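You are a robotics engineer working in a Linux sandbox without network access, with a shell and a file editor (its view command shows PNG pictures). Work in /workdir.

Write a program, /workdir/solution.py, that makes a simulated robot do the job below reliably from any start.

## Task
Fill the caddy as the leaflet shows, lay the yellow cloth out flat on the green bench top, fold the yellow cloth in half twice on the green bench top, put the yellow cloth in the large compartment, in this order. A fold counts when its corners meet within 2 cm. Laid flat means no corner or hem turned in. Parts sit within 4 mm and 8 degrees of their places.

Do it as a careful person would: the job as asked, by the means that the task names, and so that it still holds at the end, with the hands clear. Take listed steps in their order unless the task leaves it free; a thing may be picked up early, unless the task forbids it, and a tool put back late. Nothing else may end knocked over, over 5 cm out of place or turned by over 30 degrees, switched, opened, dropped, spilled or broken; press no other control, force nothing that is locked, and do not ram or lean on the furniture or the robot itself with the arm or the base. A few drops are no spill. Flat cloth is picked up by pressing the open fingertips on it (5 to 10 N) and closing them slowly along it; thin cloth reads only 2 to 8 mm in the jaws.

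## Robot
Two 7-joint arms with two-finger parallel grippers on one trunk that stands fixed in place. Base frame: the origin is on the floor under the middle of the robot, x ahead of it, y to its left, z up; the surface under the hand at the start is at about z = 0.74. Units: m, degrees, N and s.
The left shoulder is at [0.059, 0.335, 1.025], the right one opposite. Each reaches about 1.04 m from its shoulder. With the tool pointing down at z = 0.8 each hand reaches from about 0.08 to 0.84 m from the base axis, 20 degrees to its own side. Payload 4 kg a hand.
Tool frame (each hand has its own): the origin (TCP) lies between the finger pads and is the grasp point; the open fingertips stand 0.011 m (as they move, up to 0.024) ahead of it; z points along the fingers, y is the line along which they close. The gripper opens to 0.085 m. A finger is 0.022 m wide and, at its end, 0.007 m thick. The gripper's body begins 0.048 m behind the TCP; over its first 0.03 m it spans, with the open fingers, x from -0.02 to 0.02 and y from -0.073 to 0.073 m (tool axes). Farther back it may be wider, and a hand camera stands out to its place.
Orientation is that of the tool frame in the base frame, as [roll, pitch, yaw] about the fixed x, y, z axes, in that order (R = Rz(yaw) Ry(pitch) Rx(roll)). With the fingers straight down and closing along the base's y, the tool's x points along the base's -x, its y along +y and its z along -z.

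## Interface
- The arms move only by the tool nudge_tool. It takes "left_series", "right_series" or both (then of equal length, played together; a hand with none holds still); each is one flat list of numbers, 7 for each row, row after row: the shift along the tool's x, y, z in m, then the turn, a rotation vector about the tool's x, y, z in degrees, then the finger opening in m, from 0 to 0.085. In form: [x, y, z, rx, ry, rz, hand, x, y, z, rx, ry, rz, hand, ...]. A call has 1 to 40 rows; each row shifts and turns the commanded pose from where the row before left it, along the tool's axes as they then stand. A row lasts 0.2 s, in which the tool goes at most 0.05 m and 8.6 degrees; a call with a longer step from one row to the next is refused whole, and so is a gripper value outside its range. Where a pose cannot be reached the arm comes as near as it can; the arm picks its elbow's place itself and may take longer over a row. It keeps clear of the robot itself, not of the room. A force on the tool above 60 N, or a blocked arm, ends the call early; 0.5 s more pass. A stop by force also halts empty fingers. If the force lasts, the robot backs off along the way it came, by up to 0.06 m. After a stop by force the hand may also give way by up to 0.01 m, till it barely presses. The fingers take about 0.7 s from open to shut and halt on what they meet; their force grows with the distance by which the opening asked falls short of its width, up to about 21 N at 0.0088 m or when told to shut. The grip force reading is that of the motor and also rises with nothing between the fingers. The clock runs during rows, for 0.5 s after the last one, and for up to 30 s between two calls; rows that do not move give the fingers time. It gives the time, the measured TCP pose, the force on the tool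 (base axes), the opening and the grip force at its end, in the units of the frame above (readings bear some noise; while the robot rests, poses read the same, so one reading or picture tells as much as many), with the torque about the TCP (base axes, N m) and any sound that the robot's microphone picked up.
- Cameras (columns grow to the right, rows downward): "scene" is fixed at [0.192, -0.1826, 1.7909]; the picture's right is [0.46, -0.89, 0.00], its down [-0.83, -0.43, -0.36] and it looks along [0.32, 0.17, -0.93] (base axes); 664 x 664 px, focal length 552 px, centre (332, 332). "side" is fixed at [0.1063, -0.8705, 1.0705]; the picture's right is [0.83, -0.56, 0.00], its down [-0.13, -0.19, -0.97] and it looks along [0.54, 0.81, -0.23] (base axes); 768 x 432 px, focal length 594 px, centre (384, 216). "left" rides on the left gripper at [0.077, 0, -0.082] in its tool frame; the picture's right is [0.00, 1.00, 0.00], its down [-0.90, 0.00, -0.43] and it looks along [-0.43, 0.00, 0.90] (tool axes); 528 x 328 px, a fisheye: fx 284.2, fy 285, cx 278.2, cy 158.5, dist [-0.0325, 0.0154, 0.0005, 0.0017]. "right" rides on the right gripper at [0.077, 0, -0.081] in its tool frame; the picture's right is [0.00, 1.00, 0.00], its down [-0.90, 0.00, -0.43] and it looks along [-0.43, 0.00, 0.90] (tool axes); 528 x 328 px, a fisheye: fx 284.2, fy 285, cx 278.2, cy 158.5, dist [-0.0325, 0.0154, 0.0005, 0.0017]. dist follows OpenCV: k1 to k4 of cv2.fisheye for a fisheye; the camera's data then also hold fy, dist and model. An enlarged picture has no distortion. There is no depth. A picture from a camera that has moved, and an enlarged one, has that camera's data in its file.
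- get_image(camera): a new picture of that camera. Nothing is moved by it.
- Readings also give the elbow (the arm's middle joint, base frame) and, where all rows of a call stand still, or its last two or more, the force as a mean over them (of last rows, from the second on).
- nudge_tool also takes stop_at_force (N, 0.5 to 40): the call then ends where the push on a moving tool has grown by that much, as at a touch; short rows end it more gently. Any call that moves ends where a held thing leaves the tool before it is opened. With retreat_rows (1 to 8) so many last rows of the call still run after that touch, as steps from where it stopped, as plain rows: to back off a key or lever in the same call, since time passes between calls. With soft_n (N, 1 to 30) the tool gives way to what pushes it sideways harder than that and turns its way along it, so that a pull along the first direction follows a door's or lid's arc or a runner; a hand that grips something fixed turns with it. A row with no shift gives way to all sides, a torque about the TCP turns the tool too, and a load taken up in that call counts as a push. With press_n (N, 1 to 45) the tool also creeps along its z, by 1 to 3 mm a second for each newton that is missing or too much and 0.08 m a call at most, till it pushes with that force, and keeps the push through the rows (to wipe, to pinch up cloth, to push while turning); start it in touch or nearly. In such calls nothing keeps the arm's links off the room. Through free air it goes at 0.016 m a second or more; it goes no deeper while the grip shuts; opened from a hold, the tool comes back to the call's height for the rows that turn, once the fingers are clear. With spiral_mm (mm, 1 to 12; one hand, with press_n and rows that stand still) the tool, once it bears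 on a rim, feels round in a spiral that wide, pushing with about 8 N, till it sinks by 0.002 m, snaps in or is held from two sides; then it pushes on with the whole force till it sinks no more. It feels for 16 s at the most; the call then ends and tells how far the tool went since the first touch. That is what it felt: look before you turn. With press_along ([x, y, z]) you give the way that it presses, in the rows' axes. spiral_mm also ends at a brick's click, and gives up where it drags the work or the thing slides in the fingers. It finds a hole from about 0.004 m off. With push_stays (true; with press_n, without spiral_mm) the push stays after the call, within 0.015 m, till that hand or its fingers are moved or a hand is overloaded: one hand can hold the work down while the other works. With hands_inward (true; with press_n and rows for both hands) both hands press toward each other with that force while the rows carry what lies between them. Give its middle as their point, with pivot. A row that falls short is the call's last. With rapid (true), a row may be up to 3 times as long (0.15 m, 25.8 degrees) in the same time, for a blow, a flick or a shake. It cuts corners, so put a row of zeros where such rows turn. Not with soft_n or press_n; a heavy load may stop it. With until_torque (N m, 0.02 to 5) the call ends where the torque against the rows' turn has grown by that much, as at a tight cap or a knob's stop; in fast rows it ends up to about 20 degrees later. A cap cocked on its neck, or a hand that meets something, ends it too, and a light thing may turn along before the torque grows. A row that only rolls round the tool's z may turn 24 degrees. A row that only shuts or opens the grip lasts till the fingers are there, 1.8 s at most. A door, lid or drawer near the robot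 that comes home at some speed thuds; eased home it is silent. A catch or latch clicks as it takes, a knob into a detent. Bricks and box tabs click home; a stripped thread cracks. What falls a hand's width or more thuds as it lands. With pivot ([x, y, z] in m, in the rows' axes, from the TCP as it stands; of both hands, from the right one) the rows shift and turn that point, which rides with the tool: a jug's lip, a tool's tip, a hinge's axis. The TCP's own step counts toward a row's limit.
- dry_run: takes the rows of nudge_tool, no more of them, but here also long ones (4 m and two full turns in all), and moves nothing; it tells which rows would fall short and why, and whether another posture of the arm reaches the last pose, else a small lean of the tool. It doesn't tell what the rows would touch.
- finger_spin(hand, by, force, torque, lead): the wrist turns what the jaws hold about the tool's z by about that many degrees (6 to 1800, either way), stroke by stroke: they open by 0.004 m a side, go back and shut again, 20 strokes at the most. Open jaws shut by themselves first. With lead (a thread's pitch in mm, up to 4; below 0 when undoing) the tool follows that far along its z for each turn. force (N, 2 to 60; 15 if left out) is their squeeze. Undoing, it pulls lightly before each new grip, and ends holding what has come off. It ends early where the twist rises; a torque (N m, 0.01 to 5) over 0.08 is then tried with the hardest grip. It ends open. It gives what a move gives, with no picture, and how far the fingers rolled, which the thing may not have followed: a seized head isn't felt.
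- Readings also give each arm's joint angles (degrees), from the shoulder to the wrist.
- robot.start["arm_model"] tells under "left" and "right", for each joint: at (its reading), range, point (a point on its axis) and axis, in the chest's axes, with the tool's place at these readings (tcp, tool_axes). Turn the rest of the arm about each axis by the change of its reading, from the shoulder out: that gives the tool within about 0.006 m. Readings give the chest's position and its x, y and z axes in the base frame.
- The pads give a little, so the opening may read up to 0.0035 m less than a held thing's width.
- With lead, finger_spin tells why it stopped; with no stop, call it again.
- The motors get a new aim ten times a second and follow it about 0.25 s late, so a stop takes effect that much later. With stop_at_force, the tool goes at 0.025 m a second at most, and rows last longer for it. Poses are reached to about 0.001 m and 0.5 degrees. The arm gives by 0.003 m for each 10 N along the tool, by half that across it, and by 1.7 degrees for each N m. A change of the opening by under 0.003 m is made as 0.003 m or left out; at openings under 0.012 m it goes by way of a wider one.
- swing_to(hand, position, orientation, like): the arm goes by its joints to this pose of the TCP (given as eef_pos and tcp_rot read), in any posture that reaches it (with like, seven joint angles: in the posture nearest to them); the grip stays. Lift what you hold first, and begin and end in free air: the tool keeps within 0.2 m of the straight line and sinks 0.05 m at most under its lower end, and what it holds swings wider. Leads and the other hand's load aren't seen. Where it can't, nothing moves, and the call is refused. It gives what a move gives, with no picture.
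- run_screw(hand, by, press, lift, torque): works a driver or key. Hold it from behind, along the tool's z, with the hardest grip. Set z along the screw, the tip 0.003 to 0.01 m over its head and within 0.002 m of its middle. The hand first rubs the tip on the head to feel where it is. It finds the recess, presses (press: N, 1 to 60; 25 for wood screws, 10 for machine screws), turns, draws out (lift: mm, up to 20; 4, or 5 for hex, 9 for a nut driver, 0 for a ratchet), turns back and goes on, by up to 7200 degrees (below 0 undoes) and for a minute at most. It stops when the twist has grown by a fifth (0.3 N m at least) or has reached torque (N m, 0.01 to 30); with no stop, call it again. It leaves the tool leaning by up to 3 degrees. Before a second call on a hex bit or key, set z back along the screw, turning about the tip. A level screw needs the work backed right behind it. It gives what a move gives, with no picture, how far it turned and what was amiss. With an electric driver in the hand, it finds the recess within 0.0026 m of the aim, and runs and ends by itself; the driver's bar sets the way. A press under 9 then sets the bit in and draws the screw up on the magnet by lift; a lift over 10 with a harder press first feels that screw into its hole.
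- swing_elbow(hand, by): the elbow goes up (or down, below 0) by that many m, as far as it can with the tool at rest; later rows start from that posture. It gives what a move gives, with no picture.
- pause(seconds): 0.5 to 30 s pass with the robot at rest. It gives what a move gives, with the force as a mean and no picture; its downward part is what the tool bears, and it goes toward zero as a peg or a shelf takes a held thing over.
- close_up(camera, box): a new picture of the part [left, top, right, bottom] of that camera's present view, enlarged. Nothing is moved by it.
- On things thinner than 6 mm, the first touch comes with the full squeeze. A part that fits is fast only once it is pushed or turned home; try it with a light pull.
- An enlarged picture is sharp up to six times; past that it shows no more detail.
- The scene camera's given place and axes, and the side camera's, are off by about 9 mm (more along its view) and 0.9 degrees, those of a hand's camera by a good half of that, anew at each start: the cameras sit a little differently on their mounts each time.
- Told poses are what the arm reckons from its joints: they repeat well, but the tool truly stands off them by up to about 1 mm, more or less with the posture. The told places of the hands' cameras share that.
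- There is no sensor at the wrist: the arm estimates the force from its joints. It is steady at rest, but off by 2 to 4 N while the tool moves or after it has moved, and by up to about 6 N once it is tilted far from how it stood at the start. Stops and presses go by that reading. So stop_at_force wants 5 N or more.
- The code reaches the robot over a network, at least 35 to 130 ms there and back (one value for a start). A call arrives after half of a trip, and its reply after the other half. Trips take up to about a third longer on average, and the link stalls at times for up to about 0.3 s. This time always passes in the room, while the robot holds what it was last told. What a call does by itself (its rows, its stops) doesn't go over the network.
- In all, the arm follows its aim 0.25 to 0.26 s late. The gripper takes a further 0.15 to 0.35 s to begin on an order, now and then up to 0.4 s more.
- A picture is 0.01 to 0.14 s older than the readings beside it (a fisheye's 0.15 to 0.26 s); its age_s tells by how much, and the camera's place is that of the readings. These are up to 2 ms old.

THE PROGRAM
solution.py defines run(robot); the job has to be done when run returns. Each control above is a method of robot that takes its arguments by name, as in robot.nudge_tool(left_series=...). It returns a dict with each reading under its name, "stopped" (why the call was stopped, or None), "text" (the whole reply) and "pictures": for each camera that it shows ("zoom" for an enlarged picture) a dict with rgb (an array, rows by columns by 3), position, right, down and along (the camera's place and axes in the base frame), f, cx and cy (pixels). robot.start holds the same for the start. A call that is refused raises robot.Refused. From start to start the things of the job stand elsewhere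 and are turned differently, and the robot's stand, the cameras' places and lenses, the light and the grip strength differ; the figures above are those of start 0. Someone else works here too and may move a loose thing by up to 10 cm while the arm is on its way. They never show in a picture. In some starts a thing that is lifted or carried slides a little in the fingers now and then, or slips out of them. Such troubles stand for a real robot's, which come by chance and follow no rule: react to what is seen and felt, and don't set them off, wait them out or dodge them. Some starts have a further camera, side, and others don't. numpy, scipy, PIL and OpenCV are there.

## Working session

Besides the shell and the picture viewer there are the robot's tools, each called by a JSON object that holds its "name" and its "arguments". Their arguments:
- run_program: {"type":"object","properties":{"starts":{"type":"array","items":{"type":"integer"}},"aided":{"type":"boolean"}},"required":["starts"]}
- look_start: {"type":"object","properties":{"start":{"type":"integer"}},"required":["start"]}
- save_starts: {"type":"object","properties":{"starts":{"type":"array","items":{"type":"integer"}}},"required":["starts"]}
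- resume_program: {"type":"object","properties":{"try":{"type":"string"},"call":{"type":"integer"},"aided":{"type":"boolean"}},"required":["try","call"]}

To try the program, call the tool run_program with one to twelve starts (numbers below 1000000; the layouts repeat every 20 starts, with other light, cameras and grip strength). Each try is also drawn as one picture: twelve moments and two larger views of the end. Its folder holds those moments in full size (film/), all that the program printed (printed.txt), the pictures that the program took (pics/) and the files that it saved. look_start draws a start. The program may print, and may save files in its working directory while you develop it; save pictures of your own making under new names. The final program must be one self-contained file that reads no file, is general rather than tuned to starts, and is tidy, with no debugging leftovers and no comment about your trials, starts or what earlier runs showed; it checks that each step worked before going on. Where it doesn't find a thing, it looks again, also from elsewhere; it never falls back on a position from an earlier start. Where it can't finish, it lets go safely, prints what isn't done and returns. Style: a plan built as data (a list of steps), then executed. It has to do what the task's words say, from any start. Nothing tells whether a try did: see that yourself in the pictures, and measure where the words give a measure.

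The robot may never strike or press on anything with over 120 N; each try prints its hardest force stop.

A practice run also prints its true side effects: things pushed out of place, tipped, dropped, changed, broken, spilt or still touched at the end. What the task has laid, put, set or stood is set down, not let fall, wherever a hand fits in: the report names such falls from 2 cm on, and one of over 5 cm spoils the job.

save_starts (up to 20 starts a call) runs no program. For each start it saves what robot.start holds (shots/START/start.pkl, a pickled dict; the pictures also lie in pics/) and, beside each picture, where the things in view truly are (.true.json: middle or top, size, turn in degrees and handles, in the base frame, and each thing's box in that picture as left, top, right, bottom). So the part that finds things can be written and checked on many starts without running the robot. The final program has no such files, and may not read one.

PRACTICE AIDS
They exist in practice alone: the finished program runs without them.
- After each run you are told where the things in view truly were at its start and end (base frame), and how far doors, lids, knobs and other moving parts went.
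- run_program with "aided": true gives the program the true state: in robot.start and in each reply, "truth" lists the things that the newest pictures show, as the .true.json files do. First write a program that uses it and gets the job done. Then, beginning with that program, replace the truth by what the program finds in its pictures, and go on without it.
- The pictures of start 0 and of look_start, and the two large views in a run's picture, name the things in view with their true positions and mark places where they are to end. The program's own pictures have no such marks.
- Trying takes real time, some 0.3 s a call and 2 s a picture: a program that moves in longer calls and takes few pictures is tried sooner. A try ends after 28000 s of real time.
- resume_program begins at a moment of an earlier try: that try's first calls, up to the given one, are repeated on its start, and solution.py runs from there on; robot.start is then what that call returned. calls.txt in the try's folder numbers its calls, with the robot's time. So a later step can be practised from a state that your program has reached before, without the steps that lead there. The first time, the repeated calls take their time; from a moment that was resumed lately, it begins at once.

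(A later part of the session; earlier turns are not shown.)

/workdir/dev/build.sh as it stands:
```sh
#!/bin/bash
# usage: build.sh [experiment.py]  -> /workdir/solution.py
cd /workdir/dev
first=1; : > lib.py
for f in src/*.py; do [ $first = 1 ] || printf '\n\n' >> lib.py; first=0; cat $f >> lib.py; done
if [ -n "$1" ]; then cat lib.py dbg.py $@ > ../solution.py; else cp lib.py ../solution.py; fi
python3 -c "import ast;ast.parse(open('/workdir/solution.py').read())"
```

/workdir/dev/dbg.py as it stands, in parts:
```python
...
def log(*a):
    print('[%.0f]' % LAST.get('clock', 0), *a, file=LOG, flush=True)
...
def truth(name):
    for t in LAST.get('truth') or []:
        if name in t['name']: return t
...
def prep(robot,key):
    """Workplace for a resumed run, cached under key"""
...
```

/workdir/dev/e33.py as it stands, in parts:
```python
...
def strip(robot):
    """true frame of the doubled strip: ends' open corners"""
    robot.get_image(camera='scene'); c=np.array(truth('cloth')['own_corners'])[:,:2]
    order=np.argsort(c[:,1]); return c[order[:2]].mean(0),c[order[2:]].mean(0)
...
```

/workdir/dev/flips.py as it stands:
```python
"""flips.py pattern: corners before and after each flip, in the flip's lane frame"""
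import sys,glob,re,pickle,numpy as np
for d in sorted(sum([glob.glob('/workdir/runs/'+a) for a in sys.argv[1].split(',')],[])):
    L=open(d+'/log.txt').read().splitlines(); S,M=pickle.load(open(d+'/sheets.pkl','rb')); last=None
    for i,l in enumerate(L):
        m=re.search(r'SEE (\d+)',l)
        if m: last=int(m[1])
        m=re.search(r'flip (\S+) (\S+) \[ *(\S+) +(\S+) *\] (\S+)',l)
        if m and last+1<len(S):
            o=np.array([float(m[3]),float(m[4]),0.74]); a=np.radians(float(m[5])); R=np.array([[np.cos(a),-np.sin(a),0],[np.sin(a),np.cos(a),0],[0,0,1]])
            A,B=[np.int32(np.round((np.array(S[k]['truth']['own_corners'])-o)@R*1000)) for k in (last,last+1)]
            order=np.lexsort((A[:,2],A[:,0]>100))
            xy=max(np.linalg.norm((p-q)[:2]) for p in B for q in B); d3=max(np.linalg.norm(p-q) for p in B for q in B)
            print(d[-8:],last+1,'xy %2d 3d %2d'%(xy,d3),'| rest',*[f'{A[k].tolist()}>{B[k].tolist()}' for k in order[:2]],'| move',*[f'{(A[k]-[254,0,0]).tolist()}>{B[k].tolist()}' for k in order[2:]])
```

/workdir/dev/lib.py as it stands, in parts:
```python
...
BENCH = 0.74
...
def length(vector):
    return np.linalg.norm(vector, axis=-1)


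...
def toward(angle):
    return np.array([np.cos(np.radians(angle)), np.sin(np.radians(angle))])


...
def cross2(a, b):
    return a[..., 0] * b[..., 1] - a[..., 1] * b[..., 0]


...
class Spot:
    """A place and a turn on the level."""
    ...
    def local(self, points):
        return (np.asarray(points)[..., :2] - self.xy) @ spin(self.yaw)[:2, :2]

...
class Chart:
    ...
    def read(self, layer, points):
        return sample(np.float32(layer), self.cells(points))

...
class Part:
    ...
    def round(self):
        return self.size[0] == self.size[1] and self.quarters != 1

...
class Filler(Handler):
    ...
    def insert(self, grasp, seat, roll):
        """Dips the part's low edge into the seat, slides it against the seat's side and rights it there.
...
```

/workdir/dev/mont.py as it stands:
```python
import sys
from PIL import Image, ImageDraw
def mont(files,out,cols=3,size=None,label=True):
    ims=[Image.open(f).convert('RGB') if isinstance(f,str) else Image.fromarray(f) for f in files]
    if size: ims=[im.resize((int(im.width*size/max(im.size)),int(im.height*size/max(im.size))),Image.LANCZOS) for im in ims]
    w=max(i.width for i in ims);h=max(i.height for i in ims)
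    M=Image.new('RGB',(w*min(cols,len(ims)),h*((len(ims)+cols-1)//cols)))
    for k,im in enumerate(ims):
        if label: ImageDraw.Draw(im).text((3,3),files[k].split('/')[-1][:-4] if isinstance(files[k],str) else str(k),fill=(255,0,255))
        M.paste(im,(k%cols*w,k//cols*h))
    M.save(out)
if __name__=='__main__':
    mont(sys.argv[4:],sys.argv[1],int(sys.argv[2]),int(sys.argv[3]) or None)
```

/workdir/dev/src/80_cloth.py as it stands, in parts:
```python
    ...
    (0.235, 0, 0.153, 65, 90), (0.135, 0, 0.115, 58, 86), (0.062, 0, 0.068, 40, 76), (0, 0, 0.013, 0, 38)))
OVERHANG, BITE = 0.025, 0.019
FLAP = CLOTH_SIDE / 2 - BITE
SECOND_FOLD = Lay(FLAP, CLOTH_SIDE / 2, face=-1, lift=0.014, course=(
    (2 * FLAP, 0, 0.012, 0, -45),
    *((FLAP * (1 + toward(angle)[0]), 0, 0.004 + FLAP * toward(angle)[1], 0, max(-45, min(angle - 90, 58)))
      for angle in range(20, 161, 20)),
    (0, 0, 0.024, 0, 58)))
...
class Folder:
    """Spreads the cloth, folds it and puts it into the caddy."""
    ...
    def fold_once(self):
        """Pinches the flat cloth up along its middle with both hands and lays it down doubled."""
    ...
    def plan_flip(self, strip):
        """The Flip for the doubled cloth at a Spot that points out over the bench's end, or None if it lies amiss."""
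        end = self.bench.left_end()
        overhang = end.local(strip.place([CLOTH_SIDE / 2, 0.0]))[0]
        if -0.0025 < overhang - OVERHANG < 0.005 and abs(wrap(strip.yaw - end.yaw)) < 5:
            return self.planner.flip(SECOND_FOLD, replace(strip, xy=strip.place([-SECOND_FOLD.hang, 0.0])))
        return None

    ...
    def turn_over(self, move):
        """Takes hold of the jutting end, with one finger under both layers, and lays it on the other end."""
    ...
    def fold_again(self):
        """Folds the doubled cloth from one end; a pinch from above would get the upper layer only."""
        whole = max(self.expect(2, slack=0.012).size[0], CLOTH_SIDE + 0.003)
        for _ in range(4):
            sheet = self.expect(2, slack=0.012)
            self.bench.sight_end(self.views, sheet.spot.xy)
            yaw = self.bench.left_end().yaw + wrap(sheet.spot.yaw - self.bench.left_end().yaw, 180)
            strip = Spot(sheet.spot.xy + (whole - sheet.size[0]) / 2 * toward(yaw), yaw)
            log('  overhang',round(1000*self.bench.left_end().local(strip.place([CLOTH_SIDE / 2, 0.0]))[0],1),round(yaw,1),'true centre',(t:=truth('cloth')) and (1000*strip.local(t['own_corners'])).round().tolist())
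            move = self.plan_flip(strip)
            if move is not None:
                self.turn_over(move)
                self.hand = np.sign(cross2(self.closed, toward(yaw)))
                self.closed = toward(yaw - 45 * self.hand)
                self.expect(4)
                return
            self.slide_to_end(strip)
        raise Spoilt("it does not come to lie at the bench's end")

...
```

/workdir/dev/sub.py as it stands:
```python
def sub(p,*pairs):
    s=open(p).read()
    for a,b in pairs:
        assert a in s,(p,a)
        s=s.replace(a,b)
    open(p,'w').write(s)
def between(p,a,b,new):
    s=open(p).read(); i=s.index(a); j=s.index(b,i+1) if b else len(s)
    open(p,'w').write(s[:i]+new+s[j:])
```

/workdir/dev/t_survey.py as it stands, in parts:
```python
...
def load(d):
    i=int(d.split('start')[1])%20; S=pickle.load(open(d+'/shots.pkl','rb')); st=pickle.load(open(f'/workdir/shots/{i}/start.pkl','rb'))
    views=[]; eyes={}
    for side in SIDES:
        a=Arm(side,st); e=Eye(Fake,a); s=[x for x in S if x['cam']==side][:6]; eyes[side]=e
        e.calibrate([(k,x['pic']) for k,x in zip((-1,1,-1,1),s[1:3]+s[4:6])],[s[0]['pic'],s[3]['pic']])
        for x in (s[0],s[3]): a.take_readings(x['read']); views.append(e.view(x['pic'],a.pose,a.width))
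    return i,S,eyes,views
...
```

```bash
cd /workdir/dev; python3 flips.py '145*'; python3 summ.py '145*' 40; cat e43.py; cat e42.py | head -40; python3 -c "
import json;print([t for t in json.load(open('/workdir/shots/0/pics/000_scene.true.json'))['things' ] if 'cloth' in t['name']])" 2>&1 | tail -1; ls /workdir/shots/0 /workdir/shots/0/pics
```

```text
start148 8 xy 23 3d 31 | rest [-22, 74, 1]>[-18, 74, 1] [-21, 74, 4]>[-16, 74, 4] | move [11, 74, -14]>[-18, 51, 8] [9, 68, -12]>[-8, 60, 27]
start148 23 xy 54 3d 54 | rest [-21, 67, 2]>[-16, 67, 3] [-7, 65, 11]>[-2, 64, 11] | move [17, 66, -5]>[-7, 35, 10] [16, 69, -2]>[-18, 13, 10]
start149 15 xy 16 3d 24 | rest [-15, -69, 12]>[-14, -71, 3] [-20, -69, 14]>[-17, -71, 3] | move [11, -68, -10]>[-9, -65, 25] [11, -68, 13]>[-17, -55, 4]
start150 16 xy 29 3d 32 | rest [-17, -72, 7]>[-17, -73, 3] [-14, -69, 7]>[-13, -72, 4] | move [15, -66, 2]>[-5, -69, 22] [11, -60, 21]>[-17, -44, 5]
start151 14 xy 30 3d 30 | rest [-17, 70, 1]>[-15, 70, 1] [-3, 56, 1]>[0, 57, 1] | move [12, 69, -11]>[-16, 66, 13] [15, 72, 6]>[-21, 40, 2]
start152 11 xy 37 3d 38 | rest [-14, -71, 6]>[-10, -72, 2] [-15, -72, 20]>[-12, -72, 19] | move [20, -75, -8]>[-22, -65, 27] [15, -72, 9]>[-15, -35, 10]
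start153 9 xy 73 3d 73 | rest [-16, 71, 1]>[-12, 72, 1] [-18, 68, 11]>[-14, 69, 9] | move [19, 71, -5]>[-21, 54, 5] [13, 69, 13]>[-2, -1, 4]
start153 20 xy 18 3d 18 | rest [-15, -71, 6]>[-13, -72, 6] [-20, -71, 11]>[-17, -71, 11] | move [14, -70, -9]>[-21, -61, 13] [13, -73, 1]>[-18, -54, 8]
start154 9 xy 43 3d 43 | rest [-17, 77, 1]>[-12, 78, 1] [-15, 66, 17]>[-13, 72, 9] | move [7, 70, -17]>[-10, 66, 25] [17, 62, 15]>[-23, 36, 2]
start154 19 xy 37 3d 52 | rest [-22, -70, 1]>[-20, -70, 1] [-10, -68, 18]>[-10, -67, 17] | move [-15, -46, 1]>[14, -54, 37] [14, -73, 15]>[-18, -48, 8]
start155 15 xy 51 3d 52 | rest [-17, -70, 1]>[-18, -70, 1] [-7, -67, 21]>[-8, -67, 20] | move [14, -70, -4]>[-3, -57, 8] [17, -67, 12]>[-6, -20, 13]
start155 29 xy 37 3d 37 | rest [-15, -72, 1]>[-12, -74, 1] [-9, -68, 22]>[-12, -71, 14] | move [16, -66, -9]>[-26, -56, 18] [11, -66, 20]>[-20, -37, 1]
start157 6 xy 27 3d 30 | rest [-16, -73, 1]>[-15, -73, 1] [-11, -65, 23]>[-17, -68, 19] | move [20, -50, -12]>[-23, -47, 15] [10, -75, -5]>[-20, -52, 11]
start157 30 xy 15 3d 18 | rest [-19, -71, 4]>[-17, -71, 5] [-11, -61, 23]>[-14, -69, 14] | move [20, -69, -1]>[-16, -61, 7] [17, -71, 4]>[-23, -57, 3]
start158 22 xy 34 3d 40 | rest [-23, 68, 1]>[-23, 68, 1] [-13, 68, 15]>[-12, 68, 15] | move [-2, 51, -6]>[7, 51, 23] [15, 65, 9]>[-26, 45, 5]
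start159 12 xy 36 3d 37 | rest [-16, -63, 1]>[-16, -63, 1] [-13, -67, 15]>[-13, -67, 14] | move [14, -64, -8]>[-12, -59, 12] [17, -70, 7]>[-18, -31, 5]
== 145_start148 1505s 
  LAY@188/381s [0: 0.24] toss w2.0 [1: 0.41] pair w2.3/2.3 [2: 0.98 lack13 min261/400 h18] wipe [3: 0.98 lack12 min276/400 h15] wipe [4: 1.0 lack4 min282/409 h15] 
  F1@241/537s trail-1.0 <MISHAP fold the cloth in half the arms s> [5: 298x297 gaps[282, 293] h15] trail1.0 w2.3/2.3 [6: 301x150 gaps[4, 7] h11] 
  F2@272/628s e-1.5 ov-291.6 slide12 [7: 284x150 max287 [7, 285, 3, 287, 287, 285] h10] e-1.0 ov25.9 w2.3 [8: 159x150 max31 [23, 31, 4, 22, 23, 28] h36] <SPOILT it does not lie as it should> 
  LAY@293/686s [9: 0.26] toss w2.0 [10: 0.61] toss w2.0 [11: 0.4] pair w2.3/2.0 [12: 0.77] pair-hem w1.6/2.3 [13: 0.84] wipe <! 362 nudge_tool stopped in row 2 (right> [14: 0.87] wipe <! 372 nudge_tool stopped in row 2 (right> [15: 0.85] wipe [16: 0.86] wipe [17: 0.86] wipe <! 397 nudge_tool stopped in row 2 (right> [18: 0.88] pair-hem w2.3/2.0 [19: 0.92 lack55 min204/318 h25] wipe [20: 0.98 lack9 min270/392 h14] 
  F1@430/1095s trail-1.0 w2.3/2.3 [21: 300x149 gaps[4, 17] h14] 
  F2@449/1159s e-1.5 ov-295.8 slide11 <! 454 nudge_tool stopped in row 2 (left > [22: 289x149 max292 [277, 17, 292, 4, 291, 278] h13] e-1.0 ov28.4 w2.3 [23: 157x152 max54 [53, 16, 34, 25, 54, 29] h37] <SPOILT it does not lie as it should> 
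  LAY@471/1219s [24: 0.25] toss w3.1 [25: 0.27] toss w2.0 [26: 0.35] pair w2.0/2.0 [27: 0.43] pair w2.0/1.6 [28: 0.41] pair w2.0/1.6 [29: 0.44] toss 
   !    if LAST['clock']>CAP: raise RuntimeError('time cap') 
   !RuntimeError: time cap
== 145_start149 969s <MISHAP did not go home> 
  LAY@188/347s [0: 0.23] toss w1.6 [1: 0.46] pair w1.6/2.3 [2: 0.88] wipe [3: 0.9] wipe <! 239 nudge_tool stopped in row 2 (left > [4: 0.92 lack27 min247/380 h21] wipe [5: 0.94 lack18 min257/384 h21] wipe [6: 0.95 lack18 min257/387 h19] pair w2.3/1.6 [7: 0.97 lack25 min259/346 h16] wipe [8: 0.99 lack20 min262/370 h17] pair w1.6/1.6 [9: 1.0 lack17 min260/379 h21] wipe [10: 0.99 lack11 min270/388 h21] pair w2.1/2.1 [11: 0.99 lack17 min261/382 h14] wipe [12: 1.0 lack7 min277/404 h14] 
  F1@334/787s trail-1.0 w2.3/2.3 [13: 300x149 gaps[5, 15] h14] 
  F2@353/842s e-1.5 ov-303.1 slide36 <! 358 nudge_tool stopped in row 2 (left > [14: 293x148 max286 [281, 5, 285, 23, 286, 280] h14] e0.0 ov22.7 w2.3 [15: 156x151 max25 [23, 3, 16, 25, 24, 16] h25] 
  SLIDE@374/891s slide142 <! 379 nudge_tool stopped in row 2 (left > 
  STOW@380/910s [16: 156x152 max25 [23, 4, 16, 25, 23, 17] h25] w5.2 [17: 162x157 max21 [21, 4, 4, 20, 20, 8] h29] <DONE>
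== 145_start150 1197s <! 150 nudge_tool stopped in row 11 (righ> <LOST 0.0> <MISHAP dauber it slipped out of the fing> <REC inspect 2 0.98 0.84 ([0.7, -0.9], 0)> <REC inspect 2 0.96 0.86 ([0.0, -1.2], 0)> <REC move 0.0 -68 [0.48 0.  ] 60> <REC take left 0 0.0 0.02 0.07 short 0.00> <REC inspect 1 0.9 0.88 ([-0.8, 0.4], 0) > <REC move 50 0.0 [0.48 0.  ] 180> <REC take left 0 0.0 0.02 0.07 short -0.0> <REC inspect 0 0.9 0.77 ([-0.3, 0.7], 0) > <REC inspect 0 0.91 0.66 ([0.1, 0.4], 0) > 
  LAY@254/493s [0: 0.21] toss w2.4 [1: 0.65] pair-hem w2.4/1.9 [2: 0.89] wipe <! 292 nudge_tool stopped in row 2 (left > [3: 0.99 lack17 min271/385 h14] wipe [4: 1.0 lack9 min281/398 h13] 
  F1@306/650s trail-1.0 w2.4/2.4 [5: 301x151 gaps[15, 18] h22] 
  F2@324/700s e2.5 ov-420.2 slide36 [6: 273x150 max294 [17, 278, 18, 282, 294, 267] h15] <SPOILT it does not lie as it should> 
  LAY@332/716s [7: 0.46] toss w1.9 [8: 0.5] pair same w2.7/1.6 [9: 0.45] pair w2.4/1.9 [10: 0.53] toss w2.4 [11: 0.45] pair w1.9/2.4 [12: 0.98 lack22 min264/368 h19] wipe [13: 1.0 lack10 min275/394 h19] 
  F1@426/1000s trail-1.0 w2.4/1.9 [14: 299x151 gaps[5, 17] h24] 
  F2@444/1051s e2.0 ov-418.7 slide36 [15: 294x149 max286 [286, 20, 279, 5, 283, 282] h21] e-0.5 ov24.3 w2.4 [16: 151x149 max33 [23, 33, 28, 4, 29, 20] h27] 
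  SLIDE@464/1099s slide121 
  STOW@469/1115s [17: 150x148 max33 [25, 33, 29, 5, 28, 22] h28] w1.9 <MISHAP put the cloth in the large compar> [18: 151x150 max32 [25, 32, 28, 4, 28, 23] h29] w2.7 [19: 158x154 max39 [39, 33, 25, 3, 27, 37] h39] <DONE>
== 145_start151 996s <MISHAP black brush it is not where it wa> <REC inspect 0 0.97 0.92 ([0.1, 0.4], -0.> <REC inspect 0 0.99 0.9 ([-0.0, 0.0], -0.> 
  LAY@154/286s [0: 0.18] toss w1.9 [1: 0.37] pair w1.9/1.9 [2: 0.74] pair w0.0/2.4 <MISHAP the fingers did not get hold of i> [3: 0.74] toss <! 208 nudge_tool stopped in row 8 (left > w0.0 <MISHAP the fingers did not get hold of i> [4: 0.74] pair same w2.9/3.1 [5: 0.76] pair w2.4/3.1 [6: 0.64] pair w1.7/2.9 [7: 0.84] wipe <! 275 nudge_tool stopped in row 2 (left > [8: 0.97 lack47 min221/309 h16] pair same w1.7/1.9 [9: 0.99 lack21 min265/371 h19] wipe [10: 1.01 lack12 min275/384 h19] pair w1.9/1.9 [11: 1.01 lack8 min276/392 h14] 
  F1@324/815s trail-1.0 w2.4/2.4 [12: 299x150 gaps[10, 20] h10] 
  F2@343/875s e-2.5 ov-353.7 slide1 <! 348 nudge_tool stopped in row 2 (left > [13: 293x152 max286 [286, 18, 270, 20, 283, 273] h10] e-1.0 ov22.9 w2.4 [14: 156x151 max31 [31, 29, 22, 20, 13, 27] h19] 
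  SLIDE@364/928s slide-130 <! 369 nudge_tool stopped in row 2 (left > 
  STOW@370/946s [15: 153x153 max29 [29, 29, 21, 19, 12, 25] h19] w4.3 [16: 159x159 max27 [27, 25, 11, 2, 9, 27] h26] <DONE>
== 145_start152 1500s <MISHAP cream brush it is not where it wa> <REC inspect 0 1.0 0.79 ([1.2, -2.4], 0.4> <REC inspect 0 1.0 0.74 ([0.1, -1.9], 0.8> 
  LAY@192/367s [0: 0.21] toss w0.0 <MISHAP the fingers did not get hold of i> [1: 0.23] toss w2.8 [2: 0.4] toss w2.8 [3: 0.4] pair w4.0/1.5 <! 241 nudge_tool stopped in row 8 (left > <MISHAP it slipped out of the fingers> [4: 0.23] toss w1.9 [5: 0.38] pair w2.5/1.9 [6: 0.96 lack23 min250/374 h19] wipe [7: 0.98 lack11 min261/395 h19] wipe [8: 0.99 lack9 min278/398 h16] 
  F1@306/695s trail-1.0 w2.5/2.5 [9: 301x150 gaps[14, 14] h20] 
  F2@325/750s e-5.5 ov-386.5 slide24 [10: 293x149 max290 [288, 14, 284, 18, 290, 283] h20] e-2.0 ov23.2 w2.5 [11: 152x151 max38 [29, 17, 38, 35, 15, 38] h38] 
  SLIDE@346/801s slide146 <! 351 nudge_tool stopped in row 2 (left > 
  STOW@352/816s [12: 155x152 max39 [29, 16, 39, 38, 15, 38] h38] w3.7 [13: 164x163 max20 [16, 5, 18, 20, 11, 17] h33] <SPOILT it does not lie as it should> 
  LAY@374/871s [14: 0.28] fetch w2.8 [15: 0.37] pair w9.9/2.8 [16: 0.37] toss w2.5 [17: 0.5] pair w2.8/1.9 [18: 0.48] pair w1.9/2.5 [19: 0.47] toss w2.5 [20: 0.47] pair w1.9/2.5 [21: 0.48] pair w2.5/1.9 [22: 0.46] toss w0.0 <! 512 nudge_tool stopped in row 1 (left > <MISHAP the fingers did not get hold of i> [23: 0.47] pair w7.7/2.5 [24: 0.47] pair w1.5/3.7 [25: 0.54] pair w1.5/1.9 
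   !    if LAST['clock']>CAP: raise RuntimeError('time cap') 
   !RuntimeError: time cap
== 145_start153 1504s <MISHAP black brush it is not where it wa> <REC inspect 0 1.0 0.82 ([-0.5, 0.5], 0.6> <REC inspect 0 1.0 0.95 ([0.2, 0.5], 0.5)> 
  LAY@172/299s [0: 0.23] toss w2.0 [1: 0.42] pair w2.5/2.0 [2: 0.89] wipe [3: 0.91 lack26 min254/386 h23] wipe <! 221 nudge_tool stopped in row 2 (left > [4: 0.98 lack12 min280/399 h9] pair w2.0/2.0 [5: 0.99 lack16 min269/387 h16] wipe [6: 1.0 lack7 min282/402 h13] 
  F1@250/518s trail-1.0 w2.5/2.5 [7: 300x149 gaps[10, 19] h17] 
  F2@269/575s e-1.5 ov-301.7 slide12 <! 274 nudge_tool stopped in row 2 (left > [8: 294x150 max291 [289, 11, 285, 19, 291, 283] h13] e0.8 ov24.0 w2.5 [9: 156x150 max74 [21, 9, 71, 58, 17, 74] h30] <SPOILT it does not lie as it should> 
  LAY@290/626s [10: 0.25] toss w2.7 [11: 0.24] toss w2.0 [12: 0.73] toss w2.5 [13: 0.62] toss w2.0 [14: 0.4] pair w1.5/2.0 [15: 0.79] pair w2.5/1.5 [16: 0.98 lack21 min273/381 h15] wipe [17: 1.0 lack5 min285/404 h10] 
  F1@396/952s trail-1.0 w2.5/2.5 [18: 303x151 gaps[8, 11] h14] 
  F2@415/1003s e-1.0 ov-254.9 slide36 <! 420 nudge_tool stopped in row 2 (left > [19: 294x150 max289 [7, 283, 10, 287, 289, 282] h12] e0.2 ov23.2 w2.5 [20: 158x150 max19 [6, 15, 9, 17, 11, 19] h26] 
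  SLIDE@437/1056s slide170 <! 442 nudge_tool stopped in row 2 (left > 
  STOW@443/1076s [21: 153x152 max17 [6, 13, 9, 17, 9, 17] h24] w3.5 [22: 181x163 max22 [5, 22, 13, 8, 17, 12] h30] <SPOILT it does not lie as it should> 
  LAY@465/1130s [23: 0.3] fetch w6.0 [24: 0.15] toss w2.0 [25: 0.42] pair <! 502 nudge_tool stopped in row 8 (left > w2.0/0.0 <MISHAP the fingers did not get hold of i> [26: 0.43] toss w1.3 <! 519 nudge_tool stopped in row 3 (left > <MISHAP it slipped out of the fingers> [27: 0.32] toss w1.5 [28: 0.36] pair w1.5/2.5 [29: 0.43] pair w2.0/1.5 [30: 0.48] pair-hem w3.2/2.7 
   !    if LAST['clock']>CAP: raise RuntimeError('time cap') 
   !RuntimeError: time cap
== 145_start154 1150s <! 141 nudge_tool stopped in row 12 (left> <LOST 0.0> <MISHAP red tin it slipped out of the fin> <REC inspect 0 0.92 0.85 ([-0.1, -0.1], 0> 
  LAY@171/315s [0: 0.25] toss w2.7 [1: 0.49] toss w1.5 [2: 0.35] pair w1.5/4.6 [3: 0.38] pair w1.9/2.3 [4: 0.88] pair w1.5/2.3 [5: 0.98 lack29 min259/354 h21] wipe [6: 1.0 lack5 min277/398 h21] 
  F1@263/599s trail-1.0 w2.3/2.3 [7: 302x149 gaps[19, 29] h25] 
  F2@282/658s e-1.5 ov-423.3 slide0 [8: 295x151 max288 [19, 279, 34, 286, 278, 288] h17] e-1.0 ov25.5 w2.3 [9: 158x151 max44 [10, 27, 40, 39, 17, 44] h28] 
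  SLIDE@303/715s slide-119 <! 308 nudge_tool stopped in row 2 (left > 
  STOW@309/732s [10: 158x152 max44 [12, 25, 40, 38, 13, 44] h23] <SPOILT it does not lie as it should> 
  LAY@316/749s [11: 0.26] toss w2.3 [12: 0.49] pair w1.9/1.9 [13: 0.5] pair w1.5/1.9 [14: 0.97 lack18 min281/394 h12] pair w1.9/2.7 [15: 0.98 lack16 min253/378 h17] wipe [16: 1.0 lack6 min280/392 h15] 
  F1@393/968s trail-1.0 w2.3/2.3 [17: 302x151 gaps[21, 41] h18] 
  F2@412/1022s e-3.5 ov-421.5 slide36 [18: 297x150 max290 [21, 278, 42, 262, 290, 251] h18] e-1.0 ov25.1 w2.3 [19: 151x150 max52 [19, 22, 44, 52, 23, 34] h37] 
  SLIDE@432/1072s slide151 
  STOW@437/1091s [20: 157x149 max54 [16, 17, 42, 54, 17, 40] h34] w3.0 [21: 154x150 max54 [12, 14, 42, 54, 17, 46] h36] <DONE>
== 145_start155 1504s 
  LAY@167/295s [0: 0.2] toss w2.7 [1: 0.48] pair w2.7/0.0 <MISHAP the fingers did not get hold of i> [2: 0.48] pair w3.4/0.0 <MISHAP the fingers did not get hold of i> [3: 0.49] toss w1.5 [4: 0.37] pair-hem w1.5/4.6 [5: 0.24] toss w1.9 [6: 0.4] pair w1.5/0.0 <MISHAP the fingers did not get hold of i> [7: 0.39] toss w1.9 [8: 0.45] toss w1.9 [9: 0.52] pair-hem same w1.9/2.7 [10: 0.74] pair w1.9/1.9 [11: 0.99 lack26 min261/371 h17] wipe [12: 0.99 lack9 min274/394 h17] 
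  F1@338/802s trail-1.0 w2.3/2.3 [13: 300x150 gaps[21, 23] h21] 
  F2@356/851s e-5.0 ov-359.8 slide13 [14: 295x149 max288 [285, 17, 278, 23, 288, 276] h21] e-1.7 ov22.8 w2.3 [15: 159x149 max53 [21, 37, 48, 22, 53, 16] h35] <SPOILT it does not lie as it should> 
  LAY@376/899s [16: 0.25] toss w2.3 [17: 0.5] pair w2.7/1.9 [18: 0.49] pair w1.5/1.1 <! 421 nudge_tool stopped in row 20 (righ> <MISHAP it slipped out of the fingers> [19: 0.39] toss w3.4 [20: 0.24] toss w1.5 [21: 0.51] toss w2.3 [22: 0.52] toss w1.9 [23: 0.53] pair w2.3/2.3 [24: 0.96 lack28 min247/346 h21] wipe [25: 0.99 lack18 min262/386 h17] wipe [26: 0.98 lack9 min274/390 h17] 
  F1@523/1349s trail-1.0 w2.3/2.3 [27: 301x150 gaps[21, 24] h22] 
  F2@542/1406s e-5.1 ov-364.5 slide12 <! 547 nudge_tool stopped in row 2 (left > [28: 293x149 max285 [29, 274, 22, 285, 281, 281] h22] e-1.9 ov23.4 w2.3 [29: 158x151 max38 [26, 37, 13, 28, 21, 38] h38] 
  SLIDE@564/1460s slide134 
  STOW@569/1480s [30: 155x155 max35 [30, 35, 13, 31, 21, 35] h34] <SPOILT it does not lie as it should> 
  LAY@575/1493s [31: 0.25] toss 
   !    if LAST['clock']>CAP: raise RuntimeError('time cap') 
   !RuntimeError: time cap
== 145_start156 881s <! 258 nudge_tool stopped in row 12 (righ> <LOST 0.0> <MISHAP black brush it slipped out of the> <REC inspect 0 0.94 0.87 ([-0.1, -0.3], -> <REC inspect 0 0.96 0.86 ([0.5, 0.3], -0.> <! 436 nudge_tool stopped in row 6 (right> <LOST 0.0> <MISHAP black brush it slipped out of the> <REC inspect 0 0.98 0.88 ([1.0, 0.1], 0.3> <REC inspect 0 0.99 0.88 ([1.1, 0.7], 0.2> <TROUBLE the black brush does not get int>
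== 145_start157 1505s 
  LAY@152/283s [0: 0.24] toss w1.6 [1: 0.44] pair w2.1/2.3 [2: 1.0 lack21 min261/376 h11] wipe [3: 1.0 lack10 min279/399 h22] 
  F1@195/412s trail-1.0 w2.3/2.3 [4: 304x155 gaps[24, 27] h24] 
  F2@216/478s e-1.5 ov-179.5 slide21 [5: 296x154 max291 [24, 277, 28, 291, 280, 288] h25] e-2.0 ov27.6 w2.9 [6: 158x151 max31 [19, 18, 7, 31, 24, 22] h26] <SPOILT it does not lie as it should> 
  LAY@237/532s [7: 0.26] toss w2.3 [8: 0.48] pair w2.3/2.1 [9: 0.48] pair w0.0/2.1 <MISHAP the fingers did not get hold of i> [10: 0.47] toss w2.1 [11: 0.42] toss w2.3 [12: 0.37] pair w2.9/2.1 <unreachable? left [0.7296 0.4152 1.0471]> [13: 0.75] pair w2.3/2.3 [14: 0.9] wipe [15: 0.9] wipe [16: 0.9] pair w2.1/2.3 [17: 0.97 lack26 min250/330 h17] wipe [18: 0.97 lack22 min261/358 h21] wipe [19: 0.97 lack22 min261/357 h21] pair w2.3/2.1 [20: 0.96 lack25 min259/359 h16] wipe [21: 0.96 lack18 min263/380 h20] wipe [22: 0.98 lack15 min274/383 h20] pair-hem w2.1/2.9 [23: 0.92 lack31 min250/363 h27] wipe [24: 0.99 lack15 min265/387 h20] wipe [25: 0.99 lack11 min271/398 h15] pair w2.1/2.3 [26: 1.0 lack12 min272/379 h12] wipe [27: 1.01 lack7 min282/400 h18] 
  F1@507/1380s trail-1.0 w2.3/2.3 [28: 301x149 gaps[4, 23] h23] 
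  F2@526/1438s e-1.5 ov-191.4 slide24 <! 531 nudge_tool stopped in row 2 (left > [29: 293x148 max293 [293, 6, 283, 23, 290, 286] h23] e-2.0 ov26.8 w2.3 [30: 154x151 max19 [10, 9, 19, 10, 15, 11] h21] 
  SLIDE@547/1487s slide131 
   !    if LAST['clock']>CAP: raise RuntimeError('time cap') 
   !RuntimeError: time cap
== 145_start158 1500s <MISHAP did not go home> <MISHAP did not go home> <MISHAP did not go home> <MISHAP dauber it is not where it was> <REC inspect 0 0.93 0.88 ([-0.2, -1.0], 0> <REC inspect 0 0.93 0.88 ([-0.6, -0.9], 0> 
  LAY@242/460s [0: 0.15] toss w0.0 <MISHAP the fingers did not get hold of i> [1: 0.17] toss w0.0 <MISHAP the fingers did not get hold of i> [2: 0.17] toss w3.2 [3: 0.38] pair w2.7/2.0 [4: 0.94 lack61 min219/300 h20] pair w2.0/2.0 [5: 0.96 lack50 min231/291 h18] wipe [6: 0.97 lack50 min232/317 h18] wipe <! 333 nudge_tool stopped in row 2 (left > [7: 0.98 lack45 min234/321 h18] pair w2.0/2.5 <! 348 nudge_tool stopped in row 17 (righ> <MISHAP it slipped out of the fingers> [8: 0.29] toss w1.5 [9: 0.55] pair w2.5/2.0 [10: 0.9] pair-hem w1.5/2.7 [11: 0.82] wipe <! 413 nudge_tool stopped in row 2 (right> [12: 0.87] wipe [13: 0.89] pair w2.0/2.5 [14: 0.97 lack43 min233/300 h16] wipe <! 451 nudge_tool stopped in row 2 (right> [15: 0.98 lack40 min236/325 h20] pair w2.7/0.0 <MISHAP the fingers did not get hold of i> [16: 0.96 lack44 min230/308 h16] pair-hem w1.5/2.0 [17: 0.76] pair w2.0/1.5 [18: 0.98 lack17 min270/371 h18] wipe [19: 1.0 lack9 min275/386 h19] 
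  F1@512/1237s trail-1.0 w2.5/2.5 [20: 302x150 gaps[17, 20] h16] 
  F2@531/1297s e0.5 ov-389.0 slide0 <! 536 nudge_tool stopped in row 2 (left > [21: 296x152 max292 [275, 27, 282, 17, 292, 266] h15] e-0.0 ov27.9 w2.5 [22: 153x151 max40 [40, 38, 29, 18, 24, 26] h30] 
  SLIDE@553/1354s slide-146 
  STOW@558/1371s [23: 155x149 max48 [48, 43, 25, 18, 20, 35] h28] w2.0 <MISHAP put the cloth in the large compar> [24: 154x151 max48 [48, 42, 25, 18, 22, 33] h27] w2.5 <MISHAP put the cloth in the large compar> [25: 154x151 max47 [47, 41, 25, 18, 21, 33] h27] <SPOILT it does not lie as it should> 
  LAY@598/1466s [26: 0.25] toss w2.0 
   !    if LAST['clock']>CAP: raise RuntimeError('time cap') 
   !RuntimeError: time cap
== 145_start159 1505s 
  LAY@144/273s [0: 0.16] toss w3.7 [1: 0.45] pair w1.9/1.5 [2: 0.62] pair w2.2/2.2 [3: 0.99 lack22 min265/353 h19] wipe [4: 0.99 lack19 min265/371 h11] pair w1.5/1.9 [5: 0.98 lack22 min262/366 h17] wipe [6: 1.0 lack11 min277/393 h16] pair w1.5/1.9 [7: 0.99 lack14 min277/397 h11] pair w3.0/1.5 [8: 0.99 lack14 min271/383 h12] wipe [9: 1.01 lack8 min282/400 h10] 
  F1@278/685s trail-1.0 w1.9/2.2 [10: 301x151 gaps[15, 17] h17] 
  F2@297/743s e-0.5 ov-397.0 slide-36 <! 302 nudge_tool stopped in row 2 (left > [11: 295x150 max287 [16, 284, 15, 284, 282, 287] h15] e0.0 ov23.1 w2.2 [12: 155x149 max36 [29, 36, 14, 12, 8, 31] h37] 
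  SLIDE@319/809s slide145 
  STOW@324/828s [13: 153x149 max36 [28, 36, 14, 13, 8, 32] h41] w1.5 <MISHAP put the cloth in the large compar> [14: 156x148 max37 [28, 37, 14, 13, 9, 32] h41] w1.9 <MISHAP put the cloth in the large compar> [15: 153x150 max37 [28, 37, 15, 13, 9, 32] h40] w3.0 <MISHAP put the cloth in the large compar> [16: 204x103 max57 [57, 44, 7, 19, 15, 40] h37] <SPOILT it does not lie as it should> 
  LAY@384/975s [17: 0.13] toss w2.2 [18: 0.41] pair w1.5/1.5 [19: 0.37] pair w1.9/2.2 [20: 0.82] wipe <! 441 nudge_tool stopped in row 2 (right> [21: 0.88] wipe [22: 0.89] wipe [23: 0.89] wipe <! 471 nudge_tool stopped in row 2 (left > [24: 0.87] pair-hem w1.9/1.9 [25: 0.98 lack14 min276/388 h12] wipe [26: 1.0 lack12 min280/397 h11] pair w1.9/1.5 [27: 0.98 lack17 min275/376 h12] wipe [28: 0.98 lack15 min275/390 h11] wipe [29: 0.98 lack12 min276/395 h11] pair w1.5/2.2 [30: 0.99 lack20 min276/385 h15] wipe [31: 0.99 lack8 min282/397 h14] 
  F1@557/1482s trail-1.0 
   !    if LAST['clock']>CAP: raise RuntimeError('time cap') 
   !RuntimeError: time cap
@exp
def run(robot):
    place=prep(robot,'46'); F=Folder(place); k=variant()
    F.where=Spot(np.array([0.44,0.017]),90.0); F.layers=2; F.closed=np.array([1.0,0])
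    log(PLANS[k]); edge_fold(robot,F,**PLANS[k])
PLANS=[dict(),dict(lean=45,over=0.024,depth=0.02,z=0.012),dict(lean=70,over=0.03,depth=0.03,z=0.012,end=(0.024,-55))]
def corners(robot,tag,before=None,frame=None):
    robot.get_image(camera='scene'); c=np.array(truth('cloth')['own_corners'])
    d=[int(round(1000*length(c[i]-c[j]))) for i,j in ((0,1),(1,2),(2,3),(3,0),(0,2),(1,3))]
    log(tag,'z',np.int32(np.round((c[:,2]-BENCH)*1000)),'d',d,'' if before is None else 'moved %s'%np.int32(np.round(1000*((c-before)[:,:2]@np.array([frame,across(frame)]).T))).tolist())
    return c
def drag(F,arm,point,along,shift,turn,press,height,opening=0.084):
    place,rig=F.place,F.rig
    nip=Nip(point,along,span=opening,still=0.0,press=press)
    h=F.planner.holds(arm,nip)[0][0]
    place.reach(arm,h.on_bench(0.06,opening),opening=opening,speed=0.24)
    rig.go(arm,h.on_bench(0.008 if press else height,opening),speed=0.1,still=1)
    z=0.008 if press else height
    n=int(max(length(shift)/0.008,abs(turn)/2))+2
    hs=[replace(h,nip=replace(nip,point=point+s*shift,inward=toward(bearing(along)+s*turn))) for s in [0]*(6 if press else 1)+list(eased(n))+[1,1]]
    rig.play({arm:[(k.on_bench(z,opening),opening) for k in hs]},**(dict(press_n=press) if press else {}))
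    log('   tip z',round(1000*(arm.pose.pos[2]-fingertip(opening)-BENCH),1),arm.force)
    F.shake_off({arm:hs[-1].on_bench(0.06,opening)})
@exp
def run(robot):
    place=prep(robot,'46'); F=Folder(place); arm=place.rig.left
    F.where=Spot(np.array([0.44,0.017]),90.0); F.layers=2; F.closed=np.array([1.0,0])
    log('left end',place.bench.left_end(),np.degrees(arm.limits).round(),arm.links)
    s=F.see(); c=corners(robot,'start')
    along=toward(s.spot.yaw); along*=np.sign(along[1]); sp=across(along); sp*=np.sign(sp@F.closed)
    mid=s.spot.xy
    for height,inset in ((0.004,0.014),(0.002,0.03)):
        drag(F,arm,mid+sp*(s.size[1]/2-inset),along,0.05*along,0,0,height); c2=corners(robot,'light %s %s'%(height,inset),c,along); mid=mid+(c2-c).mean(0)[:2]; c=c2
    F.sheet=None
    fold2(robot,F,0.084,7,0.025,0,0.012,0.073,pics=False)
    s=F.sheet; c=corners(robot,'folded'); out=toward(F.last.lane.yaw); side=across(out)*np.sign(across(out)@F.closed); mid=s.spot.xy
    for tag,point,shift,turn,press,height in (('centre pull',mid,0.015*out,0,5,0),('spine push',mid+0.045*side,-0.015*out,0,5,0),('spine pull',mid+0.045*side,0.015*out,0,3,0),
                                              ('turn',mid,0*out,8,5,0),('light push',mid,-0.015*out,0,0,0.007),('turn back',mid,0*out,-8,0,0.006)):
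        drag(F,arm,point,out,shift,turn,press,height,0.06); c=corners(robot,tag,c,out)
    F.see()
[{'name': 'yellow cloth', 'centre': [0.663, 0.229, 0.763], 'corners': [[0.609, 0.324, 0.744], [0.612, 0.16, 0.741], [0.694, 0.163, 0.766], [0.711, 0.326, 0.744]], 'top_z': 0.804, 'own_corners': [[0.652, 0.242, 0.741], [0.665, 0.139, 0.741], [0.658, 0.328, 0.757], [0.635, 0.34, 0.741]], 'lies_open': 0.21, 'box': [217, 204, 299, 272]}]
/workdir/shots/0:
pics
start.pkl

/workdir/shots/0/pics:
000_left.json
000_left.png
000_left.true.json
000_right.json
000_right.png
000_right.true.json
000_scene.json
000_scene.png
000_scene.true.json
000_side.json
000_side.png
000_side.true.json
```

```bash
cd /workdir/dev; cp -r src src_bak_0300; cat > /tmp/p.py <<'E'
from sub import *
sub('src/80_cloth.py',
("OVERHANG, BITE = 0.025, 0.019","OVERHANG, BITE, ASIDE = 0.025, 0.019, 0.05"),
("xy=strip.place([-SECOND_FOLD.hang, 0.0])))","xy=strip.place([-SECOND_FOLD.hang, self.hand * ASIDE])))"),
("""            move = self.plan_flip(strip)
            if move is not None:
                self.turn_over(move)
                self.hand = np.sign(cross2(self.closed, toward(yaw)))
""","""            self.hand = np.sign(cross2(self.closed, toward(yaw)))
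            move = self.plan_flip(strip)
            if move is not None:
                self.turn_over(move)
"""))
E
python3 - <<'E'
import sys; sys.path.insert(0,'/workdir/dev'); exec(open('/tmp/p.py').read())
E
cat > e46.py <<'E'
def report(robot,tag,lane):
    robot.get_image(camera='scene'); t=truth('cloth'); c=np.array(t['own_corners']); q=np.int32(np.round(1000*np.c_[lane.local(c),c[:,2]-BENCH]))
    log(tag,q.tolist(),'xy',int(max(length((p-r)[:2]) for p in q for r in q)),'3d',int(max(length(p-r) for p in q for r in q)),'top',round(1000*(t['top_z']-BENCH)))
def watch_flip(robot,F):
    rel,car=F.release,F.carry
    def carry(m,keys,**k):
        if isinstance(m,Flip): report(robot,'gripped',m.lane); robot.get_image(camera='left')
        car(m,keys,**k)
    def release(m):
        if isinstance(m,Flip): report(robot,'down',m.lane); robot.get_image(camera='left')
        rel(m)
        if isinstance(m,Flip): robot.get_image(camera='left'); report(robot,'released',m.lane)
    F.release,F.carry=release,carry
@exp
def run(robot):
    place=prep(robot,'154'); F=Folder(place); F.where=Spot(np.array([0.53,0.1]),90.0)
    watch_flip(robot,F)
    F.fold_once(); log('STEP fold the cloth in half again',robot.n); F.fold_again()
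E
./build.sh e46.py
```

```text
(no output)
```

{"name": "resume_program", "arguments": {"try": "145_start154", "call": 263, "aided": true}}

```text
start 154: the program ran to its end; ended at 730 s after 50 calls; force stops 0; side effects: none; picture: runs/147_start154/film.png
truly, at the start (base frame, m): wooden caddy middle [0.56, -0.269, 0.755], turned -118.0 degrees; divider middle [0.44, 0.359, 0.758], turned -98.0 degrees; cream shoe brush middle [0.553, 0.068, 0.759], turned 125.0 degrees; black shoe brush middle [0.518, 0.298, 0.759], turned -97.0 degrees; round dauber middle [0.484, 0.185, 0.758], turned 17.0 degrees; red wax tin middle [0.378, 0.358, 0.752], turned -162.0 degrees; yellow cloth middle [0.746, 0.346, 0.76], its own corners [[0.718, 0.352, 0.741], [0.755, 0.258, 0.742], [0.758, 0.422, 0.744], [0.704, 0.443, 0.742]], 26% lying open; green bench top top [0.68, 0.0, 0.74], turned -90.0 degrees; large compartment top [0.612, -0.297, 0.746], turned -118.0 degrees
truly, at the end (base frame, m): wooden caddy middle [0.558, -0.268, 0.755], turned -118.0 degrees; divider middle [0.512, -0.242, 0.764], turned -118.0 degrees; cream shoe brush middle [0.493, -0.201, 0.765], turned 62.0 degrees; black shoe brush middle [0.448, -0.177, 0.765], turned -118.0 degrees; round dauber middle [0.448, -0.287, 0.764], turned -11.0 degrees; red wax tin middle [0.404, -0.263, 0.758], turned -168.0 degrees; yellow cloth middle [0.424, 0.451, 0.745], its own corners [[0.369, 0.384, 0.747], [0.363, 0.383, 0.741], [0.345, 0.392, 0.762], [0.368, 0.395, 0.745]], 27% lying open; green bench top top [0.68, 0.0, 0.74], turned -90.0 degrees; large compartment top [0.61, -0.295, 0.746], turned -118.0 degrees
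```

```bash
cd /workdir/dev; cat ../runs/147_start154/log.txt; cat gal2.py; python3 -c "
import pickle
S=pickle.load(open('/workdir/runs/147_start154/shots.pkl','rb'))
print([(i,s['n'],s['cam']) for i,s in enumerate(S)])"
```

```text
[604] SEE 0 cover 1.00 size [301. 297.] lacks [8, 5, 1, 0]  | open 0.97 top 0.761 d 286 277 278 284 398 398
[604] expect 1 [301. 297.] lack 9 fill 0.963
[604] fold 1 along last trail None
[604] move [('right', 1, 0, [0.529, -0.024]), ('left', 1, 0, [0.53, 0.232])] 0.262 [0.48 0.08] 180 face 1
[623]   astray 0
[623]   dry every row is in reach
[636]   gathered [0.0053, 0.0053] [0.0023, 0.0023]
[638]   lifted [] [0.0023, 0.0023]
[647]   laid [0.0023, 0.0023] [-1. -1.  0.] [ 2.  0. -0.]
[667] SEE 1 cover 0.51 size [303. 150.] lacks [145, 145, 144, 43]  | open 0.53 top 0.766 d 20 293 30 278 292 281
[667] expect 2 [303. 150.] lack 1 fill 0.970
[667] STEP fold the cloth in half again 23
[667] expect 2 [303. 150.] lack 1 fill 0.970
[667] expect 2 [303. 150.] lack 1 fill 0.970
[667]   end shift 0.5 13 err -1.5
[667]   overhang -420.6 90.1 true centre [[-143.0, 65.0], [-145.0, 75.0], [148.0, 74.0], [135.0, 64.0]]
[667] slide left 1 0 [0.4196 0.0814] [0.4375 0.528 ] 0
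[675]   astray 0
[688] SEE 2 cover 0.50 size [295. 151.] lacks [145, 145, 143, 43]  | open 0.5 top 0.758 d 19 279 35 284 277 287
[688] expect 2 [295. 151.] lack 5 fill 0.960
[688]   end shift 1.5 31 err 0.0
[688]   overhang 25.5 90.4 true centre [[-144.0, 66.0], [-146.0, 75.0], [132.0, 74.0], [140.0, 66.0]]
[688] flip -1 0 [0.388  0.4012] 90
[692]   astray 0
[697]   under [-0.45  2.1   1.33]
[701]   lifted [] [0.003]
[701] gripped [[-12, 20, 17], [-15, 29, 1], [270, 20, 23], [259, 3, 13]] xy 285 3d 285 top 23
[709]   laid 0.003 [ 5.42 -3.   -0.83]
[709] down [[-14, 15, 18], [-17, 25, 1], [-16, 21, 33], [-2, 3, 23]] xy 26 3d 34 top 35
[719] released [[-17, 19, 7], [-18, 25, 1], [-9, 43, 22], [-6, 20, 5]] xy 25 3d 29 top 30
[730] SEE 3 cover 0.27 size [166. 161.] lacks [211, 145, 148, 145]  | open 0.27 top 0.77 d 9 29 29 11 29 14
[730] expect 4 [166. 161.] lack 13 fill 0.879
[730] Traceback (most recent call last):
  File "solution.py", line 2817, in run
    try: f(robot)
         ~^^^^^^^
  File "solution.py", line 2850, in run
    F.fold_once(); log('STEP fold the cloth in half again',robot.n); F.fold_again()
                                                                     ~~~~~~~~~~~~^^
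  File "solution.py", line 2580, in fold_again
    self.expect(4)
    ~~~~~~~~~~~^^^
  File "solution.py", line 2477, in expect
    raise Spoilt("it does not lie as it should")
<run_path>.Spoilt: it does not lie as it should

"""gal2.py run:idx,idx ... : charts with true corners"""
import sys,pickle,glob,numpy as np,cv2
from mont import mont
def draw(d,i,R=None,px=1.6):
    S,M=pickle.load(open(glob.glob('/workdir/runs/'+d+'*')[0]+'/sheets.pkl','rb')); s=S[i]
    im=np.clip(np.float32(s['tint'])*np.array([75,100,80]),0,255).astype(np.uint8)
    c=(s['line'].min(0)+s['line'].max(0))/2; R=R or (s['line'].max(0)-s['line'].min(0)).max()/2+0.015
    k=440/(2*R); A=np.array([[s['cell']*k,0,(s['corner'][0]-c[0]+R)*k],[0,-s['cell']*k,(c[1]+R-s['corner'][1])*k]])
    im=cv2.warpAffine(im,A,(440,440),flags=cv2.INTER_CUBIC); im=np.clip((im.astype(float)-60)*1.5+40,0,255).astype(np.uint8)
    P=lambda p:(int((p[0]-c[0]+R)*k),int((c[1]+R-p[1])*k))
    if s['truth']:
        for j,p in enumerate(s['truth']['own_corners']):
            col=[(255,0,0),(0,0,255),(255,255,255),(0,0,0)][j]; cv2.circle(im,P(p),3,col,-1); cv2.putText(im,'%d:%d'%(j,round((p[2]-.74)*1000)),(5+60*j,435),0,0.5,col,1)
    for n,nips,xy,yaw in M:
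        nxt=S[i+1]['n'] if i+1<len(S) else 1e9
        if s['n']<=n<nxt:
            for p,v in nips: cv2.arrowedLine(im,P(p-0.02*v),P(p+0.0*v),(255,0,255),1,tipLength=0.3)
    cv2.putText(im,'%s:%d'%(d[-3:],i),(200,14),0,0.5,(255,255,255),1)
    return im
if __name__=='__main__':
    ims=[draw(a.split(':')[0],int(i)) for a in sys.argv[2:] for i in a.split(':')[1].split(',')]
    mont(ims,'/workdir/my/a.png',int(sys.argv[1]),440)
[(0, 2, 'left'), (1, 3, 'left'), (2, 7, 'right'), (3, 8, 'left'), (4, 22, 'left'), (5, 23, 'left'), (6, 25, 'left'), (7, 30, 'left'), (8, 31, 'left'), (9, 33, 'left'), (10, 37, 'scene'), (11, 38, 'left'), (12, 40, 'scene'), (13, 41, 'left'), (14, 45, 'left'), (15, 46, 'scene'), (16, 49, 'left'), (17, 50, 'left')]
```

```bash
cd /workdir/dev; cat mont.py; cat > pics.py <<'E'
"""pics.py run cols w idx,idx : montage of a run's shots"""
import sys,pickle,glob
from mont import mont
S=pickle.load(open(glob.glob('/workdir/runs/'+sys.argv[1]+'*')[0]+'/shots.pkl','rb'))
mont([S[int(i)]['pic']['rgb'] for i in sys.argv[4].split(',')],'/workdir/my/a.png',int(sys.argv[2]),int(sys.argv[3]))
E
python3 pics.py 147 3 528 8,11,13,14,17,1
```

```text
import sys
from PIL import Image, ImageDraw
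def mont(files,out,cols=3,size=None,label=True):
    ims=[Image.open(f).convert('RGB') if isinstance(f,str) else Image.fromarray(f) for f in files]
    if size: ims=[im.resize((int(im.width*size/max(im.size)),int(im.height*size/max(im.size))),Image.LANCZOS) for im in ims]
    w=max(i.width for i in ims);h=max(i.height for i in ims)
    M=Image.new('RGB',(w*min(cols,len(ims)),h*((len(ims)+cols-1)//cols)))
    for k,im in enumerate(ims):
        if label: ImageDraw.Draw(im).text((3,3),files[k].split('/')[-1][:-4] if isinstance(files[k],str) else str(k),fill=(255,0,255))
        M.paste(im,(k%cols*w,k//cols*h))
    M.save(out)
if __name__=='__main__':
    mont(sys.argv[4:],sys.argv[1],int(sys.argv[2]),int(sys.argv[3]) or None)
```

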